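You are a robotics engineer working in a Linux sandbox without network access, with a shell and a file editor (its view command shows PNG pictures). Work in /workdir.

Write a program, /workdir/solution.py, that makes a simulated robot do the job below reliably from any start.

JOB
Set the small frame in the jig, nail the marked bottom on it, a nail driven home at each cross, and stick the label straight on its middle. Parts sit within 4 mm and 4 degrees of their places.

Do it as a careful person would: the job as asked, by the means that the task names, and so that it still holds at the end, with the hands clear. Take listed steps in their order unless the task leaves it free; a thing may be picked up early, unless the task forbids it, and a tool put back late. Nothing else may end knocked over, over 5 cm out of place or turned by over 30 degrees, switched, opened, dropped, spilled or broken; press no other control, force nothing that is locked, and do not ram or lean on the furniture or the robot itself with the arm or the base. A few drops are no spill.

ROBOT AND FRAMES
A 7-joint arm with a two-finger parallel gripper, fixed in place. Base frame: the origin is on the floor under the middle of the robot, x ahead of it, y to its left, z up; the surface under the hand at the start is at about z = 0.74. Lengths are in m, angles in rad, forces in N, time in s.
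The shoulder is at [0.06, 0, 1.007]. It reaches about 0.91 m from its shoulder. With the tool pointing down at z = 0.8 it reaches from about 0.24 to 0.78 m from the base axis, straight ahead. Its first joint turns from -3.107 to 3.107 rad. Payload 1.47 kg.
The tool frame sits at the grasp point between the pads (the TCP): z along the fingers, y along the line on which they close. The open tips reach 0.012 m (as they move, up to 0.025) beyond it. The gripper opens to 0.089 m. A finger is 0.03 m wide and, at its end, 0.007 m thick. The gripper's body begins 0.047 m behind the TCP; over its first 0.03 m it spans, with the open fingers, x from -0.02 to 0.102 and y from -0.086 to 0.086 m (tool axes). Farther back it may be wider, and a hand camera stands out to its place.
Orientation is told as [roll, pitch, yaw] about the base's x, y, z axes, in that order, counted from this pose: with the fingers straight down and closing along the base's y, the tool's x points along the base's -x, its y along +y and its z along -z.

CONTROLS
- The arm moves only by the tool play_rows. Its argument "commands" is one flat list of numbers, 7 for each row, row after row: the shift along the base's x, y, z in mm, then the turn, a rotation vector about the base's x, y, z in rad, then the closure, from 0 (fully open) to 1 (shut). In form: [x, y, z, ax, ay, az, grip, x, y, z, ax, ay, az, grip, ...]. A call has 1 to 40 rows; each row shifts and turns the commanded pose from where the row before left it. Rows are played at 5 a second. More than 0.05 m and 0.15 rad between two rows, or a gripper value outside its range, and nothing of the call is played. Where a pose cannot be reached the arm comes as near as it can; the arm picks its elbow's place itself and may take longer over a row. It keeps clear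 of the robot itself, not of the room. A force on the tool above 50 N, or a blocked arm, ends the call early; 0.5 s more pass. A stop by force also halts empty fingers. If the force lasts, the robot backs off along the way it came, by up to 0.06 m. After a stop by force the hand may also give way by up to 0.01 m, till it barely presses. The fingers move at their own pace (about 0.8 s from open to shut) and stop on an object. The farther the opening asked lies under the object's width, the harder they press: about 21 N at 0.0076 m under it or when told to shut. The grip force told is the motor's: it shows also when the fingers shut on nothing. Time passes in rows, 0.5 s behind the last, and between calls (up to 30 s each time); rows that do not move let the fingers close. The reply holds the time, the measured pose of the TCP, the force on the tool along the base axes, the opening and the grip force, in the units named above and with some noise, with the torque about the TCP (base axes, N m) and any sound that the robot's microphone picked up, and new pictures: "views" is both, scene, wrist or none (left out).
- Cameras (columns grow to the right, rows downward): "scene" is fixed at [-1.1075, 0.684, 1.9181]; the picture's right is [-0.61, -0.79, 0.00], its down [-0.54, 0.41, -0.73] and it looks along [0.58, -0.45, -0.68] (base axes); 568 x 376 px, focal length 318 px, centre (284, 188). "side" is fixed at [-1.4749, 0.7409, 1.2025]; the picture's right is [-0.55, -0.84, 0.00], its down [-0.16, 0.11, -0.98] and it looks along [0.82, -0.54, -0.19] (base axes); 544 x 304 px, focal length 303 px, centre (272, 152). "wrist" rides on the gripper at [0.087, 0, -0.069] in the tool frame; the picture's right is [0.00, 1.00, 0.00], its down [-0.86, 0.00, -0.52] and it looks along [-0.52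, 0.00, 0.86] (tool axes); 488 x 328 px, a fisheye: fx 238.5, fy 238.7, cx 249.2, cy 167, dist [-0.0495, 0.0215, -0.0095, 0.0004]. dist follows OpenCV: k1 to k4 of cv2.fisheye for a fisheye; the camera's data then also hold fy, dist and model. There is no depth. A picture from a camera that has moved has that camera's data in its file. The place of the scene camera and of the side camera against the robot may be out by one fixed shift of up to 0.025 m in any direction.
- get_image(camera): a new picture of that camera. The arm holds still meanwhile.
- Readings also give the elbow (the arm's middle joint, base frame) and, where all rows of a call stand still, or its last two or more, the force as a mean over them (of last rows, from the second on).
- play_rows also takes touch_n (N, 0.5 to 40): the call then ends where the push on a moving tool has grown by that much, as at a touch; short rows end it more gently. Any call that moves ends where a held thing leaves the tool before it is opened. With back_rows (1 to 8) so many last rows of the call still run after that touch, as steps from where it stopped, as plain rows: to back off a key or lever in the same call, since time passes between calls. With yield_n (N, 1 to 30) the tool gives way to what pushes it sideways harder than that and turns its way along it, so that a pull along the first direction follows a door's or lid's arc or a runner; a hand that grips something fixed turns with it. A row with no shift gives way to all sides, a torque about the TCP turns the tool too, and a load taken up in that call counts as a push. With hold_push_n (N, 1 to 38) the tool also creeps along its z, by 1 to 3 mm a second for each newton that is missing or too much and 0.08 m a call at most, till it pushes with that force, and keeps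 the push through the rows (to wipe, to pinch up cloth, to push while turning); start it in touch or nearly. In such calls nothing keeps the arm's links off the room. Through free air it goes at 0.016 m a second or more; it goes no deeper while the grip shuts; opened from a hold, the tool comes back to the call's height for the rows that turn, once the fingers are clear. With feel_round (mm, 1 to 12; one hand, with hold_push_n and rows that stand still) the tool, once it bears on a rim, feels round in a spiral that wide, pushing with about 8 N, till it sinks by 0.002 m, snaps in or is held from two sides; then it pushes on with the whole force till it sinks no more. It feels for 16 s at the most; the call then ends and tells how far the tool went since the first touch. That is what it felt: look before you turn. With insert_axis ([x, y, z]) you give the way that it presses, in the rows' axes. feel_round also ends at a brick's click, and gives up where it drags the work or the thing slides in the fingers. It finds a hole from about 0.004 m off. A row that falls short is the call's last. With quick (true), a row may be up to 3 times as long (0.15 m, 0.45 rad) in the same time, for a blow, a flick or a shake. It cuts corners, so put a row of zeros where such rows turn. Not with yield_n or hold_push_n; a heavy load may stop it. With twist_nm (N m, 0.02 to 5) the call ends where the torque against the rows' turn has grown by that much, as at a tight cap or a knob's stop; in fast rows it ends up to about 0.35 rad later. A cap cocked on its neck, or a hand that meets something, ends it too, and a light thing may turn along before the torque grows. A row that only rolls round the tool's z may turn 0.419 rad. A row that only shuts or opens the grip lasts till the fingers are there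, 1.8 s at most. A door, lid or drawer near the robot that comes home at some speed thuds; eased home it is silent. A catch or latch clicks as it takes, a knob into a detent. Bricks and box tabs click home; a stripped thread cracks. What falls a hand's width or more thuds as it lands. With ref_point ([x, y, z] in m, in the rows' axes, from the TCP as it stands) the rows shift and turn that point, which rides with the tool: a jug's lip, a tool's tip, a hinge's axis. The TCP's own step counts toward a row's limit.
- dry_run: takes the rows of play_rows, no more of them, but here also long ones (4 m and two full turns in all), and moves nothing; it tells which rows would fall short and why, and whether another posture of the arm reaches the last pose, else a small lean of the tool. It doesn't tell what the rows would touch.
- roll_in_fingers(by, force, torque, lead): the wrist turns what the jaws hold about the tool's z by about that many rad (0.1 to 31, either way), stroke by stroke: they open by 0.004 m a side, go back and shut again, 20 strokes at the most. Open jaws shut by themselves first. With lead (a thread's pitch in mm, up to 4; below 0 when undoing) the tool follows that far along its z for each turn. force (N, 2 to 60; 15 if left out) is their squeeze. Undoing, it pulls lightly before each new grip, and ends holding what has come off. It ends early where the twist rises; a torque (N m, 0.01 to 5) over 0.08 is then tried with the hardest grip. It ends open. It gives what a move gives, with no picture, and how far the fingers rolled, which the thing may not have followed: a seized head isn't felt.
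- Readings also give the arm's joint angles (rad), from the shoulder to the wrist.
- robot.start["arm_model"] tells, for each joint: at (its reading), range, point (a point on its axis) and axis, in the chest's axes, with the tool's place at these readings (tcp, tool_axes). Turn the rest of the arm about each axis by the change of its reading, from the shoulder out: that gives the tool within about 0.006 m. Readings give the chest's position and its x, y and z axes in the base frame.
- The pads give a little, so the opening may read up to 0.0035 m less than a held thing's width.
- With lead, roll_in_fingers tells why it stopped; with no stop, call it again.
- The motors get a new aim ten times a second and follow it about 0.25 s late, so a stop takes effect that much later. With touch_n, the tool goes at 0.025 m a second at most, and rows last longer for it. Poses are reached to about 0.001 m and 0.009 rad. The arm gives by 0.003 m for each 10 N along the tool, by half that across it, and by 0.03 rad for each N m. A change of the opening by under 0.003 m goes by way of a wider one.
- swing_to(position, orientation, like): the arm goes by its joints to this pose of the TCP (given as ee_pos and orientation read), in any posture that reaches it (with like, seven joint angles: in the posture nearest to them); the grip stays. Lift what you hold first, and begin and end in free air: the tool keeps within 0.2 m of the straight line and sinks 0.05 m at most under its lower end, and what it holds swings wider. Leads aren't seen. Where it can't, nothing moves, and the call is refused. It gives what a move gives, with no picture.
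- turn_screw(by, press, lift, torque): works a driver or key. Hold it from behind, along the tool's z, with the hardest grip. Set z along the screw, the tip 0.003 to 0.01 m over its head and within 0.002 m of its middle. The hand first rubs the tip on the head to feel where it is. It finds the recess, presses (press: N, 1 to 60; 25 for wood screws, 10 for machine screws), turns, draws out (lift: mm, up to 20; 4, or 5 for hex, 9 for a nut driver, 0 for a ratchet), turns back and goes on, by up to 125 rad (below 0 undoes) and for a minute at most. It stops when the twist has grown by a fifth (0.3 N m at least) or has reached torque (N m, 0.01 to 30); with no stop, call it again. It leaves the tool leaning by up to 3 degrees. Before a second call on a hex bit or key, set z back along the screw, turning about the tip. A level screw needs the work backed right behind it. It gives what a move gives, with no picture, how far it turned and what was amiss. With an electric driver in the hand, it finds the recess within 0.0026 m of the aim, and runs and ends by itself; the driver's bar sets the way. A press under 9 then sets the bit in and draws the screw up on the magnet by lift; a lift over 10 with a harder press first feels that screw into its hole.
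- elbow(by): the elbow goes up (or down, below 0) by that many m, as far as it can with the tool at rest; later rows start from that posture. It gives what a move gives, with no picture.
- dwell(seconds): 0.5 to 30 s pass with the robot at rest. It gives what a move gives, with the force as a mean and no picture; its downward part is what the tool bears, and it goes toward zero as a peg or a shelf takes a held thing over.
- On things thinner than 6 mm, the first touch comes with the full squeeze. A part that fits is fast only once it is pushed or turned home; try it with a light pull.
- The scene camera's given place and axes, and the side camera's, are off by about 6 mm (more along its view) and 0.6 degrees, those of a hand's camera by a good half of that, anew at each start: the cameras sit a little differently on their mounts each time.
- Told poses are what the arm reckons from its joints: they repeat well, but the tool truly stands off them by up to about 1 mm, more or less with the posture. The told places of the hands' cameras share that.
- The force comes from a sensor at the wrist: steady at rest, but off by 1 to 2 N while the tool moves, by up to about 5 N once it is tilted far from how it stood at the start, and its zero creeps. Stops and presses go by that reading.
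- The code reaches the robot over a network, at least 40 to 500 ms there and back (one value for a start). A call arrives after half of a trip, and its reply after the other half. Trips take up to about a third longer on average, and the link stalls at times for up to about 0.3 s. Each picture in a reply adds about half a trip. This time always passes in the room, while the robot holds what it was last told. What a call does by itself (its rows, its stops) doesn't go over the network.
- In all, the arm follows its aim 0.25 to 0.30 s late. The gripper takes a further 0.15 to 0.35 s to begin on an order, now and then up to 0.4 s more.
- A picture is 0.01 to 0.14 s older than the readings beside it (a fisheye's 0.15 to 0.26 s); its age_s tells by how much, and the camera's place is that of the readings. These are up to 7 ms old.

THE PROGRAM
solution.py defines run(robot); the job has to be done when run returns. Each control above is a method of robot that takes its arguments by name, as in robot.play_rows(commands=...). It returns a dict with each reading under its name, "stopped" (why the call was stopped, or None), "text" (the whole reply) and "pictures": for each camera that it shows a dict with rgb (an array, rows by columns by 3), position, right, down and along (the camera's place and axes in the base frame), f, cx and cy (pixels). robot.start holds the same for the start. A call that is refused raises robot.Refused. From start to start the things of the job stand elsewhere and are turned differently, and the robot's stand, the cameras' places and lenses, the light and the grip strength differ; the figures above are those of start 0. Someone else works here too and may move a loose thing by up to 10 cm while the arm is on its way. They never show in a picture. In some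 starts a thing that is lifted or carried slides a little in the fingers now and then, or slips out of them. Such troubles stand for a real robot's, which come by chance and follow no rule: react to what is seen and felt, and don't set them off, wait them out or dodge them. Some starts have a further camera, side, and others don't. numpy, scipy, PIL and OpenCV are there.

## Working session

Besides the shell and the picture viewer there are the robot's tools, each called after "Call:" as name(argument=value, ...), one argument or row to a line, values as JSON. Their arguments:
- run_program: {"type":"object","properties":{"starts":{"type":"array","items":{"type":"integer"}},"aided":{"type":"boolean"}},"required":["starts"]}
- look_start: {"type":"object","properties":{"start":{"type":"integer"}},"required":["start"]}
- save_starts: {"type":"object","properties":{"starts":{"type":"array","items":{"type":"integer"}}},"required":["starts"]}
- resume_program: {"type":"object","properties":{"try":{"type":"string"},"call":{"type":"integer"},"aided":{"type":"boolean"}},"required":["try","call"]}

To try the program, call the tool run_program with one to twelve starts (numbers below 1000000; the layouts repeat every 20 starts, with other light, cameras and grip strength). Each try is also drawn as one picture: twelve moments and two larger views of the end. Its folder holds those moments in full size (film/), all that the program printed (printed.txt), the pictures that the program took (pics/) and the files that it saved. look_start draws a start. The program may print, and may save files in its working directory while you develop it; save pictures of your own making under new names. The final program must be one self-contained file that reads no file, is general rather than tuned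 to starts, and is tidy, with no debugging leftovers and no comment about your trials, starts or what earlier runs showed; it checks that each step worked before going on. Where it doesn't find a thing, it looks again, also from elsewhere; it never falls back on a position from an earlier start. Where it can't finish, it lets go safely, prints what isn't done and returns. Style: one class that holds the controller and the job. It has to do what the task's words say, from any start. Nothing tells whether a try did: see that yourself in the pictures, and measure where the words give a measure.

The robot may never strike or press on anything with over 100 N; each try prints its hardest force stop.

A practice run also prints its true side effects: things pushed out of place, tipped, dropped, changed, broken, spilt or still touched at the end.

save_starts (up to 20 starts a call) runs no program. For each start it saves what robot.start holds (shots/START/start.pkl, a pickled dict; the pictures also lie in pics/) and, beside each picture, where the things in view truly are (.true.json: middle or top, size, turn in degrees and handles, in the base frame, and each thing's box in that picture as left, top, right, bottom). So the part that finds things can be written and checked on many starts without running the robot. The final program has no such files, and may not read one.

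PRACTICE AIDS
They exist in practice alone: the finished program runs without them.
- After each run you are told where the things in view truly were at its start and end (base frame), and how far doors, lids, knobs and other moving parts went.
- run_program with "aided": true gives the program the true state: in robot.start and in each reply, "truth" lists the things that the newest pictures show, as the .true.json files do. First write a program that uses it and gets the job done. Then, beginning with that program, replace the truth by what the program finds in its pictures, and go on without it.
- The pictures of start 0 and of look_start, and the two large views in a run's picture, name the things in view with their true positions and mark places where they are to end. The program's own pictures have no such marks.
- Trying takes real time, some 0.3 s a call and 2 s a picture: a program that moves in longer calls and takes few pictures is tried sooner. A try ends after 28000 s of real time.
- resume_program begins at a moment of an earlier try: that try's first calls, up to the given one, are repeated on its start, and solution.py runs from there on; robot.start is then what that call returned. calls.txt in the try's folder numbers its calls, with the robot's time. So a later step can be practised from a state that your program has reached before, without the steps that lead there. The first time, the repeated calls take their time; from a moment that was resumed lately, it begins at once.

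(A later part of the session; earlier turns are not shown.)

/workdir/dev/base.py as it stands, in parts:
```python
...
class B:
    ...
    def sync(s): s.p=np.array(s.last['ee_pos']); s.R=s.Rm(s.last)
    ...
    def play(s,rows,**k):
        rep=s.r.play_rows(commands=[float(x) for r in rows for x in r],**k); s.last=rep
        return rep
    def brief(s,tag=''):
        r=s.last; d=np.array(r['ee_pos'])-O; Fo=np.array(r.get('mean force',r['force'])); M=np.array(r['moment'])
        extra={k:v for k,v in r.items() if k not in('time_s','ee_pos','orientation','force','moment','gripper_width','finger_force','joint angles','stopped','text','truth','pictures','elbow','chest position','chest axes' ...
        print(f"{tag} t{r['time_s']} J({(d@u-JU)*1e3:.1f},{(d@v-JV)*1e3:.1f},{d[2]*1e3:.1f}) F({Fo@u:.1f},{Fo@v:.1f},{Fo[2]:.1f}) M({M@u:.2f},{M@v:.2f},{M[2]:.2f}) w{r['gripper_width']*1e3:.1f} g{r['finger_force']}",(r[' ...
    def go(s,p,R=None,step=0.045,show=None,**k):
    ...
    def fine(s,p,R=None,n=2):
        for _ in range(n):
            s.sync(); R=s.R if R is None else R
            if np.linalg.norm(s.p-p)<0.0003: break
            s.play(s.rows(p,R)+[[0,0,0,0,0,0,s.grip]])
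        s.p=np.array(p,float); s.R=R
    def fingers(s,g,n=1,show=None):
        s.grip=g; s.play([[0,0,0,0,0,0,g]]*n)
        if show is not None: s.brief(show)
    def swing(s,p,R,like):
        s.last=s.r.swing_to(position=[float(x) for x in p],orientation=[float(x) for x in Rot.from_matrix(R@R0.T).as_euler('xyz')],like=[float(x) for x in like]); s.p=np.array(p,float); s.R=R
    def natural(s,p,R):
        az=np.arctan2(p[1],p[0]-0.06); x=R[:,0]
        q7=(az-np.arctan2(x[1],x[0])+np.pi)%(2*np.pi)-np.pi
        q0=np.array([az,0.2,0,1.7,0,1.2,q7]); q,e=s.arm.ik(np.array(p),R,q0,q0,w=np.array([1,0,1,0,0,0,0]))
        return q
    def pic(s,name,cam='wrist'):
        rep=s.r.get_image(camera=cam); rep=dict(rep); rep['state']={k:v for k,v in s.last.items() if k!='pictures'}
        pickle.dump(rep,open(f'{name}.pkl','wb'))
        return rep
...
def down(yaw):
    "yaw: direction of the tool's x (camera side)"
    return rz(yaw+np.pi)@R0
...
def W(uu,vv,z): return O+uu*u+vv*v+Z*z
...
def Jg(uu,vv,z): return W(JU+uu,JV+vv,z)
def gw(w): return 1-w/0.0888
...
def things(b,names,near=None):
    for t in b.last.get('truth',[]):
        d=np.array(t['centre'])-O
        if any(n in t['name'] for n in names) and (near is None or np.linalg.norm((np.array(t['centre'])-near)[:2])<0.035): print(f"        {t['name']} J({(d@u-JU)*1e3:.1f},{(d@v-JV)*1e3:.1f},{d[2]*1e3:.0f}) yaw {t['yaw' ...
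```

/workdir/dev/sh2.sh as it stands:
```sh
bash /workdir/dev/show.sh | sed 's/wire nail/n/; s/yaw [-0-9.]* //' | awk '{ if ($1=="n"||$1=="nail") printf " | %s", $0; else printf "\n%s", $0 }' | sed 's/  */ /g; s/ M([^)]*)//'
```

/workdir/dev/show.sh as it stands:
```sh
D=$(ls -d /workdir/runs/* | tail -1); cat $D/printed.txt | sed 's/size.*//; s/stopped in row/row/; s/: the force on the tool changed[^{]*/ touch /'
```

```bash
cd /workdir; bash dev/sh2.sh
```

```text
--- 0.2 0.0045
shut t103.6 J(245.6,-5.0,805.3) F(-0.1,0.1,-0.1) w3.2 g18.5 | n J(0.3,56.1,824) tilt 2 z [0.81, 0.837]
STOP touch t111.7 J(0.4,57.1,845.9) F(-0.1,0.1,1.0) w3.2 g18.1 row 8 touch 
load t113.7 J(0.1,56.7,845.6) F(-0.1,-0.7,7.1) w3.2 g18.0 | n J(-0.4,56.8,817) tilt 2 z [0.804, 0.83]
tilt t115.3 J(5.5,57.5,844.8) F(2.0,0.0,6.9) w3.2 g18.1 | n J(1.0,56.8,817) tilt 6 z [0.804, 0.83]
push t116.9 J(5.5,57.5,844.8) F(2.1,-0.2,8.1) w3.2 g18.4 | n J(1.0,56.8,817) tilt 7 z [0.803, 0.83]
push t118.4 J(5.4,56.9,844.6) F(1.8,0.3,8.8) w3.2 g18.1 | n J(1.0,56.8,817) tilt 7 z [0.803, 0.83]
push t120.0 J(5.5,57.4,843.9) F(2.0,-0.2,9.8) w3.2 g17.7 | n J(0.3,57.5,817) tilt 7 z [0.803, 0.83]
push t121.6 J(5.5,57.0,843.2) F(2.0,-0.1,9.5) w3.2 g18.3 | n J(1.0,56.8,817) tilt 8 z [0.803, 0.83]
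push t123.2 J(5.3,56.0,841.8) F(2.1,-0.3,9.4) w3.2 g17.9 | n J(1.0,56.8,817) tilt 10 z [0.803, 0.83]
push t124.8 J(5.1,56.3,840.9) F(2.1,-0.6,9.7) w3.2 g17.6 | n J(1.0,56.8,817) tilt 10 z [0.803, 0.83]
push t126.4 J(4.9,56.0,840.4) F(2.0,-0.4,9.9) w3.2 g18.4 | n J(0.3,56.1,817) tilt 11 z [0.803, 0.83]
untilt t128.1 J(-1.0,54.6,839.7) F(-0.7,-1.3,6.9) w3.2 g17.8 | n J(-1.8,55.4,817) tilt 9 z [0.803, 0.83]
unload t129.6 J(0.0,54.6,840.0) F(-1.3,-0.3,2.3) w3.2 g18.2 | n J(-1.1,56.1,817) tilt 9 z [0.804, 0.83]
open t131.2 J(1.3,55.2,839.0) F(-0.5,0.0,0.7) w12.0 g0.1 | n J(3.1,44.7,805) tilt 88 z [0.803, 0.808]
--- 0.2 0.0045
shut t141.5 J(286.6,-4.3,804.9) F(-0.3,-0.1,-0.1) w3.6 g18.4 | n J(82.3,56.1,822) tilt 4 z [0.809, 0.835]
STOP touch t150.4 J(82.1,56.7,847.8) F(-0.1,0.3,0.2) w3.6 g18.1 row 7 touch 
load t152.4 J(81.5,56.3,847.4) F(-0.4,0.2,6.2) w3.6 g17.6 | n J(82.3,56.1,817) tilt 5 z [0.804, 0.83]
tilt t154.0 J(87.2,56.8,846.7) F(1.6,-0.9,7.0) w3.6 g18.3 | n J(83.0,56.8,817) tilt 3 z [0.804, 0.83]
push t155.6 J(87.2,57.0,846.7) F(2.0,-0.1,7.7) w3.6 g18.0 | n J(83.0,56.8,817) tilt 3 z [0.804, 0.83]
push t157.2 J(87.3,57.0,846.6) F(1.9,-1.0,9.4) w3.6 g18.3 | n J(83.0,56.8,817) tilt 4 z [0.804, 0.83]
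push t158.8 J(87.1,57.0,846.5) F(2.1,0.1,10.3) w3.6 g17.9 | n J(82.3,56.1,817) tilt 4 z [0.803, 0.83]
push t160.4 J(87.1,55.8,843.9) F(1.4,-0.5,9.0) w3.2 g17.9 | n J(82.3,56.1,817) tilt 10 z [0.803, 0.83]
push t162.0 J(86.5,56.0,843.9) F(1.9,-0.9,9.3) w3.2 g18.0 | n J(81.6,55.4,817) tilt 9 z [0.803, 0.83]
push t163.6 J(86.9,55.2,842.7) F(1.7,-0.7,9.3) w3.2 g18.1 | n J(81.6,55.4,817) tilt 11 z [0.803, 0.83]
untilt t165.2 J(81.1,55.1,842.8) F(-0.2,-1.0,7.0) w3.2 g17.6 | n J(80.2,55.4,817) tilt 7 z [0.803, 0.83]
unload t166.8 J(82.1,54.2,843.2) F(-1.1,0.6,2.2) w3.2 g17.9 | n J(80.9,54.6,817) tilt 7 z [0.804, 0.83]
open t168.6 J(81.8,54.5,842.0) F(-0.4,0.1,0.6) w12.0 g0.1 | n J(84.5,42.6,805) tilt 88 z [0.803, 0.808]
--- 0.15 0.007
shut t176.7 J(245.5,-44.3,802.3) F(-0.3,0.5,-0.2) w3.2 g17.9 | n J(0.3,-52.8,822) tilt 4 z [0.808, 0.835]
STOP touch t184.3 J(0.3,-51.4,845.2) F(0.0,0.0,0.0) w3.2 g18.3 row 7 touch 
load t186.3 J(-0.1,-52.1,844.7) F(-0.2,0.1,7.4) w3.2 g17.8 | n J(-0.4,-52.1,817) tilt 5 z [0.804, 0.83]
tilt t187.9 J(3.6,-51.8,844.5) F(2.3,-1.5,8.2) w3.2 g18.2 | n J(1.0,-52.1,817) tilt 5 z [0.803, 0.83]
push t189.5 J(3.5,-51.6,844.4) F(2.9,-0.7,9.4) w3.2 g18.1 | n J(1.0,-52.1,817) tilt 5 z [0.803, 0.83]
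push t191.1 J(3.6,-51.5,843.4) F(2.2,-0.9,9.9) w3.2 g17.6 | n J(1.0,-52.1,817) tilt 6 z [0.803, 0.83]
push t192.7 J(3.6,-52.8,842.1) F(2.9,-0.9,9.4) w3.2 g18.3 | n J(0.3,-52.8,817) tilt 8 z [0.803, 0.83]
push t194.3 J(3.7,-52.7,841.2) F(3.4,-1.2,10.1) w3.2 g18.2 | n J(0.3,-52.8,817) tilt 9 z [0.803, 0.83]
push t195.9 J(3.4,-52.4,840.2) F(3.0,-1.1,9.8) w3.2 g18.0 | n J(0.3,-52.8,815) tilt 9 z [0.802, 0.829]
push t197.5 J(3.4,-53.8,838.4) F(3.0,-1.3,8.9) w3.2 g17.5 | n J(1.0,-53.5,816) tilt 12 z [0.803, 0.83]
untilt t199.1 J(-0.5,-54.3,838.4) F(-0.5,-1.2,5.0) w3.2 g18.0 | n J(-0.4,-53.5,817) tilt 12 z [0.803, 0.83]
unload t200.7 J(0.5,-53.8,839.4) F(-0.1,-0.1,0.0) w3.2 g17.7 | n J(0.3,-52.8,818) tilt 12 z [0.805, 0.831]
open t202.0 J(0.5,-53.8,839.4) F(-0.2,-0.2,-0.2) w12.0 g0.0 {'heard': 'thud'} | n J(1.7,-75.5,769) tilt 87 z [0.766, 0.772]
--- 0.12 0.01
shut t210.9 J(286.8,-44.4,800.1) F(-0.1,-0.2,-0.1) w3.2 g17.6 | n J(82.3,-52.8,821) tilt 3 z [0.808, 0.835]
STOP touch t218.3 J(82.1,-51.5,842.9) F(-0.1,-0.2,0.3) w3.2 g17.8 row 7 touch 
load t220.3 J(82.1,-51.4,842.7) F(-0.0,0.0,7.2) w3.2 g18.4 | n J(82.3,-51.4,817) tilt 2 z [0.804, 0.83]
tilt t221.9 J(85.4,-50.2,842.0) F(2.1,-0.7,8.7) w3.2 g17.3 | n J(83.0,-50.7,817) tilt 3 z [0.804, 0.83]
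push t223.5 J(85.4,-50.4,842.0) F(2.0,0.4,8.6) w3.2 g17.6 | n J(82.3,-51.4,817) tilt 4 z [0.804, 0.83]
push t225.1 J(85.4,-50.5,841.6) F(2.0,-0.1,9.8) w3.2 g18.0 | n J(82.3,-51.4,817) tilt 4 z [0.804, 0.83]
push t226.7 J(85.0,-50.5,840.4) F(3.0,0.2,9.8) w3.2 g17.6 | n J(82.3,-51.4,816) tilt 4 z [0.802, 0.829]
push t228.2 J(85.4,-52.2,839.0) F(1.9,-0.8,9.4) w3.2 g18.4 | n J(83.0,-52.1,817) tilt 6 z [0.803, 0.83]
push t229.8 J(85.3,-51.8,838.4) F(2.0,-0.7,9.8) w3.2 g17.5 | n J(83.0,-52.1,817) tilt 6 z [0.803, 0.83]
push t231.4 J(85.1,-52.5,837.4) F(2.0,-0.6,9.5) w3.2 g17.6 | n J(83.0,-52.1,817) tilt 7 z [0.803, 0.83]
untilt t233.0 J(81.8,-53.3,837.1) F(0.1,-0.4,6.2) w3.2 g18.1 | n J(81.6,-53.5,817) tilt 7 z [0.804, 0.83]
unload t234.6 J(81.8,-53.1,837.2) F(0.1,-0.6,2.5) w3.2 g17.8 | n J(80.9,-52.8,817) tilt 6 z [0.804, 0.83]
open t236.4 J(81.8,-53.3,836.9) F(-0.0,-0.2,0.4) w12.0 g0.0 
--- 0.28 0.003
shut t244.1 J(203.8,-44.9,806.8) F(0.0,0.0,-0.0) w3.6 g18.1 | n J(-81.7,-52.8,822) tilt 2 z [0.809, 0.836]
STOP touch t252.5 J(-81.8,-51.5,847.2) F(-0.1,0.1,0.5) w3.2 g17.8 row 8 touch 
load t254.5 J(-82.7,-51.8,846.8) F(-0.1,-0.2,6.7) w3.2 g18.5 | n J(-82.4,-52.1,817) tilt 3 z [0.804, 0.83]
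tilt t256.1 J(-75.3,-51.6,845.1) F(2.9,-0.5,7.4) w3.6 g18.1 | n J(-81.7,-51.4,817) tilt 8 z [0.803, 0.83]
push t257.7 J(-75.1,-51.6,845.0) F(3.2,-0.9,8.5) w3.6 g17.8 | n J(-81.7,-51.4,817) tilt 8 z [0.803, 0.83]
push t259.3 J(-75.1,-51.4,844.9) F(3.6,-1.5,10.0) w3.6 g17.5 | n J(-81.7,-51.4,817) tilt 9 z [0.803, 0.83]
push t260.9 J(-75.0,-51.8,843.7) F(3.4,-0.5,9.5) w3.2 g17.7 | n J(-81.7,-51.4,817) tilt 12 z [0.803, 0.83]
push t262.4 J(-75.3,-51.8,842.4) F(4.0,-0.4,9.7) w3.2 g17.8 | n J(-82.4,-52.1,816) tilt 12 z [0.803, 0.83]
push t264.0 J(-75.1,-52.3,841.4) F(3.5,-0.5,9.5) w3.2 g18.6 | n J(-81.7,-52.8,816) tilt 14 z [0.803, 0.83]
untilt t265.6 J(-83.5,-54.1,841.4) F(-0.6,-1.2,4.8) w3.2 g17.9 | n J(-84.5,-52.8,817) tilt 9 z [0.803, 0.83]
unload t267.2 J(-81.4,-53.8,842.6) F(0.0,-0.2,-0.1) w3.2 g17.6 | n J(-81.7,-52.8,818) tilt 9 z [0.805, 0.831]
open t268.8 J(-81.4,-53.8,842.7) F(0.0,-0.2,-0.1) w12.0 g0.1 
```

```bash
cd /workdir; cat >> dev/base.py <<'EOF'
def nz(b,C):
    for t in b.last.get('truth',[]):
        if 'nail' in t['name'] and np.linalg.norm((np.array(t['centre'])-C)[:2])<0.035: return t['foot_top_z'][0]
    return 1
EOF
cat dev/base.py > solution.py; cat >> solution.py <<'EOF'
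def run(robot):
    b=B(robot)
    R=down(a+np.pi/2); p=W(0.5,-0.085,0.9)
    b.swing(p,R,b.natural(p,R))
    k=0; L=0.003
    for (i,j,h,ds) in [(0,1,0,[8,11,11]),(1,1,0.01,[11,11,11]),(0,-1,0.02,[11,11,11]),(1,-1,0.04,[10,10,10]),(-1,-1,0.0,[18,10]),(-1,1,0.07,[10,10,10])]:
        off=-R[:,2]*(0.0232-L)
        N=W(0.5448+0.042*i,-0.0853+0.02*j,0.7866)+off; k+=1
        b.grip=gw(0.012)
        b.go(N+Z*0.06,R); b.go(N-R[:,2]*0.01,R); b.fine(N,R); print('---',h,ds)
        b.fingers(1,3,'shut')
        b.go(b.p+Z*0.015,step=0.01); b.go(N+Z*0.06)
        if b.last['gripper_width']<0.001: continue
        C=Jg(0.0003+0.082*i,0.0023+0.0545*j,0.8296)+off
        b.go(C+Z*0.02); b.go(C+Z*0.004,views='wrist'); things(b,['nail'],C)
        b.go(C-Z*0.003,step=0.001,touch_n=1.5,show='touch'); z0=b.last['ee_pos'][2]
        for d in ds:
            if b.last['ee_pos'][2]-d/1000+0.006<0.831: break
            if h: b.play([[0,0,h*500,0,0,0,1]]*2+[[0,0,0,0,0,0,1]])
            b.play([[*(-v*2.0)[:2],-d-h*1000,0,0,0,1]]+[[0,0,0,0,0,0,1]]*2,quick=True); b.brief('jab'); things(b,['nail'],C)
            bit=nz(b,C)<0.8025
            up=max(0,b.last['mean force'][2])/1.45
            b.play([[*(v*1.0)[:2],up/2,0,0,0,1]]*2+[[0,0,0,0,0,0,1]]*2); b.brief('unload'); things(b,['nail'],C)
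            if bit: break
        b.sync(); b.fingers(gw(0.012),2,'open');  b.sync(); b.go(b.p+Z*0.04);  things(b,['nail'],C)
    b.pic('end')
EOF
```

```text
(no output)
```

Call:
resume_program(
  try="006_start0",
  call=55,
  aided=true,
)

```text
start 0: the program ran to its end; ended at 271 s after 117 calls; force stops 1, the hardest at 50 N; side effects: none; picture: runs/020_start0/film.png
truly, at the start (base frame, m): small frame middle [0.034, 0.636, 0.763], turned -62.0 degrees; marked bottom middle [0.154, 0.748, 0.788], turned -45.0 degrees; paper label middle [0.655, 0.373, 0.816], turned -27.0 degrees; peen hammer middle [0.436, 0.17, 0.788], turned -45.0 degrees; label feeder middle [0.679, 0.42, 0.777], turned -27.0 degrees
truly, at the end (base frame, m): small frame middle [0.325, 0.494, 0.775], turned -45.0 degrees; marked bottom middle [0.324, 0.495, 0.801], turned -45.0 degrees; wire nail middle [0.296, 0.582, 0.805], turned -43.0 degrees; wire nail middle [0.352, 0.527, 0.805], turned -56.0 degrees; wire nail middle [0.427, 0.485, 0.805], turned -33.0 degrees; paper label middle [0.655, 0.373, 0.816], turned -27.0 degrees; leaflet middle [0.48, 0.782, 0.873], turned -48.0 degrees; peen hammer middle [0.436, 0.17, 0.788], turned -45.0 degrees; label feeder middle [0.679, 0.42, 0.777], turned -27.0 degrees
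ed its limit at 50 N (the  
        wire nail J(83.0,-56.4,815) yaw -45.0 tilt 14 z [0.802, 0.828]
unload t217.4 J(83.0,-52.6,834.6) F(-0.1,-0.3,-0.0) M(0.04,-0.05,0.00) w3.2 g18.2  
        wire nail J(83.0,-56.4,815) yaw -45.0 tilt 14 z [0.802, 0.828]
open t219.0 J(83.0,-52.6,834.7) F(-0.1,-0.3,-0.0) M(0.08,0.00,0.00) w12.0 g0.1  
--- 0.0 [18, 10]
shut t226.7 J(202.9,-44.7,807.3) F(0.0,-0.2,-0.2) M(0.04,0.00,0.00) w3.6 g18.3  
        wire nail J(-82.4,-52.1,821) yaw -45.0 tilt 3 z [0.808, 0.834]
STOP touch t234.4 J(-82.6,-51.8,850.1) F(-0.4,0.1,0.5) M(0.01,-0.01,0.00) w3.6 g17.8 stopped in row 7: the force on the tool changed by as much as was aske 
jab t235.8 J(-82.8,-51.1,838.7) F(0.8,-0.0,9.9) M(0.03,-0.06,0.01) w3.2 g17.5  
        wire nail J(-82.4,-52.1,817) yaw -46.0 tilt 2 z [0.804, 0.83]
unload t237.4 J(-82.6,-52.4,839.0) F(-0.0,0.1,0.9) M(0.01,-0.01,0.00) w3.2 g17.5  
        wire nail J(-81.7,-52.8,817) yaw -45.0 tilt 2 z [0.804, 0.83]
jab t238.8 J(-82.9,-50.2,836.0) F(1.4,0.8,9.9) M(0.06,-0.04,0.00) w3.2 g17.9  
        wire nail J(-83.1,-51.4,817) yaw -45.0 tilt 5 z [0.803, 0.83]
unload t240.4 J(-82.6,-51.2,836.4) F(0.1,0.2,2.3) M(0.04,-0.01,-0.01) w3.2 g17.4  
        wire nail J(-82.4,-52.1,817) yaw -45.0 tilt 3 z [0.804, 0.83]
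open t242.0 J(-82.6,-51.8,835.6) F(0.0,0.1,0.6) M(0.03,0.04,-0.01) w12.0 g0.0  
        wire nail J(-86.7,-39.4,805) yaw -28.0 tilt 88 z [0.803, 0.808]
--- 0.07 [10, 10, 10]
shut t250.5 J(202.5,-4.9,806.5) F(-0.0,-0.2,0.0) M(0.02,0.02,0.00) w3.6 g17.9  
        wire nail J(-81.7,57.5,822) yaw -45.0 tilt 4 z [0.809, 0.835]
STOP touch t258.3 J(-82.3,57.4,849.5) F(-0.4,0.4,0.4) M(0.00,-0.01,-0.01) w3.6 g17.9 stopped in row 7: the force on the tool changed by as much as was aske 
jab t261.1 J(-81.6,54.8,839.2) F(-0.4,-0.1,1.0) M(0.01,0.02,-0.01) w3.2 g18.3  
        wire nail J(-81.7,54.6,817) yaw -45.0 tilt 4 z [0.804, 0.83]
unload t262.7 J(-81.7,57.0,840.2) F(0.1,-0.2,0.0) M(0.04,-0.01,0.01) w3.2 g17.8  
        wire nail J(-81.7,57.5,818) yaw -45.0 tilt 4 z [0.805, 0.831]
jab t265.4 J(-82.3,55.2,830.9) F(-0.2,0.1,1.0) M(0.04,-0.01,-0.01) w2.7 g17.9  
        wire nail J(-82.4,55.4,817) yaw -45.0 tilt 3 z [0.804, 0.83]
unload t267.1 J(-82.0,57.5,831.2) F(0.1,-0.3,0.9) M(0.01,-0.01,-0.01) w2.7 g17.7  
        wire nail J(-82.4,56.8,817) yaw -45.0 tilt 3 z [0.804, 0.83]
open t268.6 J(-82.2,57.4,831.2) F(0.0,-0.1,0.0) M(0.04,0.00,-0.01) w12.0 g0.1  
        wire nail J(-81.7,43.3,805) yaw -43.0 tilt 88 z [0.803, 0.808]
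```

```bash
cd /workdir; bash dev/sh2.sh
```

```text
--- 0 [8, 11, 11]
shut t101.9 J(245.0,-5.0,807.1) F(-0.0,0.1,-0.1) w3.6 g18.3 | n J(-0.4,56.8,821) tilt 3 z [0.808, 0.834]
STOP touch t109.6 J(-0.1,57.0,849.7) F(-0.0,0.1,0.3) w3.6 g18.3 row 6 touch 
jab t111.0 J(-1.2,56.8,849.1) F(-0.4,-0.2,8.8) w3.6 g17.4 | n J(-0.4,56.8,817) tilt 5 z [0.803, 0.83]
unload t112.6 J(-1.0,57.3,849.3) F(-0.3,-0.9,3.0) w3.6 g18.6 | n J(-0.4,56.8,817) tilt 4 z [0.804, 0.83]
jab t114.0 J(-0.9,57.0,844.7) F(-0.5,-0.3,10.1) w3.2 g17.9 | n J(-0.4,56.8,817) tilt 4 z [0.803, 0.83]
unload t115.6 J(-0.0,57.1,844.8) F(-0.5,-0.5,2.4) w3.2 g17.5 | n J(0.3,57.5,817) tilt 3 z [0.804, 0.83]
jab t117.0 J(-0.1,56.6,839.2) F(-0.2,-0.7,9.8) w3.2 g17.9 | n J(-0.4,56.8,817) tilt 5 z [0.803, 0.83]
unload t118.6 J(0.0,56.6,839.5) F(-0.3,0.2,1.3) w3.2 g18.0 | n J(-0.4,56.8,817) tilt 5 z [0.804, 0.83]
open t120.1 J(0.0,56.6,839.5) F(-0.1,0.0,0.2) w12.0 g0.0 | n J(-2.5,44.7,805) tilt 88 z [0.803, 0.808]
--- 0.01 [11, 11, 11]
shut t130.5 J(287.0,-4.7,806.3) F(-0.0,0.0,0.0) w3.6 g18.1 | n J(82.3,56.1,822) tilt 3 z [0.809, 0.835]
STOP touch t139.6 J(81.9,56.8,849.1) F(-0.1,-0.1,0.4) w3.6 g18.0 row 7 touch 
jab t142.4 J(81.4,56.6,845.8) F(-0.5,0.1,9.4) w3.2 g18.1 | n J(82.3,56.1,817) tilt 3 z [0.804, 0.83]
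unload t144.0 J(82.1,56.6,845.9) F(-0.4,0.1,2.3) w3.2 g18.6 | n J(82.3,56.1,817) tilt 2 z [0.804, 0.83]
jab t146.8 J(82.3,56.9,841.0) F(-0.1,0.1,9.6) w3.2 g18.3 | n J(82.3,56.1,817) tilt 1 z [0.804, 0.83]
unload t148.3 J(82.3,57.0,841.3) F(-0.2,-0.1,2.6) w3.2 g17.6 | n J(82.3,56.1,817) tilt 1 z [0.804, 0.83]
jab t151.1 J(82.3,57.4,836.4) F(0.8,0.9,9.7) w3.2 g18.2 | n J(82.3,56.1,817) tilt 4 z [0.804, 0.83]
unload t152.7 J(82.3,57.0,836.7) F(-0.3,1.0,2.6) w3.2 g18.1 | n J(82.3,56.1,817) tilt 4 z [0.804, 0.83]
open t154.5 J(81.8,56.2,835.9) F(-0.2,0.1,0.7) w12.0 g0.1 | n J(79.5,68.8,805) tilt 93 z [0.802, 0.807]
--- 0.02 [11, 11, 11]
shut t165.2 J(245.7,-45.2,806.2) F(-0.1,-0.1,0.0) w3.6 g18.0 | n J(0.3,-52.8,822) tilt 3 z [0.808, 0.835]
STOP touch t172.9 J(0.7,-52.3,849.0) F(-0.3,-0.1,-0.1) w3.6 g18.2 row 6 touch 
jab t175.7 J(0.4,-52.9,843.4) F(-0.4,-0.2,7.8) w3.2 g17.8 | n J(-0.4,-53.5,817) tilt 0 z [0.804, 0.83]
unload t177.3 J(0.4,-52.6,843.7) F(-0.3,0.1,1.1) w3.2 g18.3 | n J(0.3,-52.8,817) tilt 0 z [0.804, 0.83]
jab t180.1 J(-0.1,-53.0,837.8) F(0.0,0.6,7.5) w3.2 g18.0 | n J(0.3,-54.3,817) tilt 4 z [0.804, 0.83]
unload t181.7 J(0.8,-53.0,838.0) F(-0.1,0.1,1.4) w3.2 g17.9 | n J(0.3,-54.3,817) tilt 4 z [0.804, 0.83]
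jab t184.5 J(0.4,-52.6,832.0) F(0.2,1.0,8.1) w3.2 g17.7 | n J(-0.4,-55.0,817) tilt 9 z [0.803, 0.83]
unload t186.1 J(0.4,-52.6,832.3) F(0.1,0.2,1.6) w3.2 g17.8 | n J(-0.4,-55.0,817) tilt 9 z [0.804, 0.83]
open t187.9 J(0.4,-52.6,832.2) F(-0.1,-0.1,0.1) w12.0 g0.1 | n J(-0.4,-43.6,805) tilt 88 z [0.803, 0.808]
--- 0.04 [10, 10, 10]
shut t196.4 J(287.8,-44.6,806.4) F(-0.2,-0.1,-0.2) w3.6 g18.3 | n J(81.6,-52.1,822) tilt 2 z [0.808, 0.835]
STOP touch t203.9 J(82.5,-51.8,849.1) F(-0.1,-0.2,0.4) w3.6 g18.0 row 8 touch 
jab t206.7 J(82.3,-51.4,843.7) F(-0.0,0.6,5.3) w3.2 g17.7 | n J(82.3,-52.8,817) tilt 3 z [0.804, 0.83]
unload t208.3 J(82.3,-51.4,843.8) F(0.1,-0.4,2.4) w3.2 g18.3 | n J(82.3,-52.8,817) tilt 2 z [0.804, 0.83]
jab t211.1 J(82.6,-51.4,836.9) F(0.2,0.7,6.0) w3.2 g17.9 | n J(82.3,-54.3,817) tilt 9 z [0.803, 0.83]
unload t212.7 J(82.7,-51.5,837.1) F(-0.0,-0.2,1.2) w3.2 g18.0 | n J(83.0,-55.0,817) tilt 9 z [0.804, 0.83]
jab t215.8 J(82.9,-52.0,834.6) F(0.0,0.3,3.2) w3.2 g18.0 row 3: the force on the tool passed its limit at 50 N (the | n J(83.0,-56.4,815) tilt 14 z [0.802, 0.828]
unload t217.4 J(83.0,-52.6,834.6) F(-0.1,-0.3,-0.0) w3.2 g18.2 | n J(83.0,-56.4,815) tilt 14 z [0.802, 0.828]
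open t219.0 J(83.0,-52.6,834.7) F(-0.1,-0.3,-0.0) w12.0 g0.1 
--- 0.0 [18, 10]
shut t226.7 J(202.9,-44.7,807.3) F(0.0,-0.2,-0.2) w3.6 g18.3 | n J(-82.4,-52.1,821) tilt 3 z [0.808, 0.834]
STOP touch t234.4 J(-82.6,-51.8,850.1) F(-0.4,0.1,0.5) w3.6 g17.8 row 7 touch 
jab t235.8 J(-82.8,-51.1,838.7) F(0.8,-0.0,9.9) w3.2 g17.5 | n J(-82.4,-52.1,817) tilt 2 z [0.804, 0.83]
unload t237.4 J(-82.6,-52.4,839.0) F(-0.0,0.1,0.9) w3.2 g17.5 | n J(-81.7,-52.8,817) tilt 2 z [0.804, 0.83]
jab t238.8 J(-82.9,-50.2,836.0) F(1.4,0.8,9.9) w3.2 g17.9 | n J(-83.1,-51.4,817) tilt 5 z [0.803, 0.83]
unload t240.4 J(-82.6,-51.2,836.4) F(0.1,0.2,2.3) w3.2 g17.4 | n J(-82.4,-52.1,817) tilt 3 z [0.804, 0.83]
open t242.0 J(-82.6,-51.8,835.6) F(0.0,0.1,0.6) w12.0 g0.0 | n J(-86.7,-39.4,805) tilt 88 z [0.803, 0.808]
--- 0.07 [10, 10, 10]
shut t250.5 J(202.5,-4.9,806.5) F(-0.0,-0.2,0.0) w3.6 g17.9 | n J(-81.7,57.5,822) tilt 4 z [0.809, 0.835]
STOP touch t258.3 J(-82.3,57.4,849.5) F(-0.4,0.4,0.4) w3.6 g17.9 row 7 touch 
jab t261.1 J(-81.6,54.8,839.2) F(-0.4,-0.1,1.0) w3.2 g18.3 | n J(-81.7,54.6,817) tilt 4 z [0.804, 0.83]
unload t262.7 J(-81.7,57.0,840.2) F(0.1,-0.2,0.0) w3.2 g17.8 | n J(-81.7,57.5,818) tilt 4 z [0.805, 0.831]
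jab t265.4 J(-82.3,55.2,830.9) F(-0.2,0.1,1.0) w2.7 g17.9 | n J(-82.4,55.4,817) tilt 3 z [0.804, 0.83]
unload t267.1 J(-82.0,57.5,831.2) F(0.1,-0.3,0.9) w2.7 g17.7 | n J(-82.4,56.8,817) tilt 3 z [0.804, 0.83]
open t268.6 J(-82.2,57.4,831.2) F(0.0,-0.1,0.0) w12.0 g0.1 | n J(-81.7,43.3,805) tilt 88 z [0.803, 0.808]
```

```bash
cd /workdir; cat dev/base.py > solution.py; cat >> solution.py <<'EOF'
def run(robot):
    b=B(robot)
    R=down(a+np.pi/2); p=W(0.5,-0.085,0.9)
    b.swing(p,R,b.natural(p,R))
    k=0; L=0.004
    for (i,j) in [(0,1)]:
        off=-R[:,2]*(0.0232-L)
        N=W(0.5448+0.042*i,-0.0853+0.02*j,0.7866)+off; k+=1
        b.grip=gw(0.012)
        b.go(N+Z*0.06,R); b.go(N-R[:,2]*0.01,R); b.fine(N,R)
        b.fingers(1,3,'shut')
        b.go(b.p+Z*0.015,step=0.01); b.go(N+Z*0.06)
        if b.last['gripper_width']<0.001: continue
        C=W(0.035,-0.045,0.791+0.0256)+off
        b.go(C+Z*0.05); b.go(C+Z*0.005,views='wrist'); things(b,['nail'],C)
        b.go(C-Z*0.003,step=0.001,touch_n=1.5,show='touch'); z0=b.last['ee_pos'][2]
        b.play([[*(-v*0.4)[:2],-1.4,0,0,0,1]]*4+[[0,0,0,0,0,0,1]]*2); b.brief('load'); things(b,['nail'],C)
        for n in range(12):
            b.play([[*(-v*(0.2 if n<3 else 0))[:2],-0.6,0,0,0,1]]*2+[[0,0,0,0,0,0,1]]*2); b.brief('push'); things(b,['nail'],C)
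            if b.last['ee_pos'][2]<z0-0.005: break
        up=max(0,b.last['mean force'][2])/1.45
        b.play([[*(v*1.0)[:2],up/2,0,0,0,1]]*2+[[0,0,0,0,0,0,1]]*2); b.brief('unload'); things(b,['nail'],C)
        b.sync(); b.fingers(gw(0.012),2,'open');  b.sync(); b.go(b.p+Z*0.04);  things(b,['nail'],C)
EOF
cat > dev/all.sh <<'EOF'
N=$1
for D in $(ls -d /workdir/runs/* | tail -$N); do echo; echo "=== $D"; cat $D/printed.txt | sed 's/size.*//; s/stopped in row/row/; s/: the force on the tool changed[^{]*/ touch /' | sed 's/wire nail/n/; s/yaw [-0-9.]* //' | awk '{ if ($1=="n"||$1=="nail") printf " | %s", $0; else printf "\n%s", $0 }' | sed 's/  */ /g; s/ M([^)]*)//'; done
EOF
```

```text
(no output)
```

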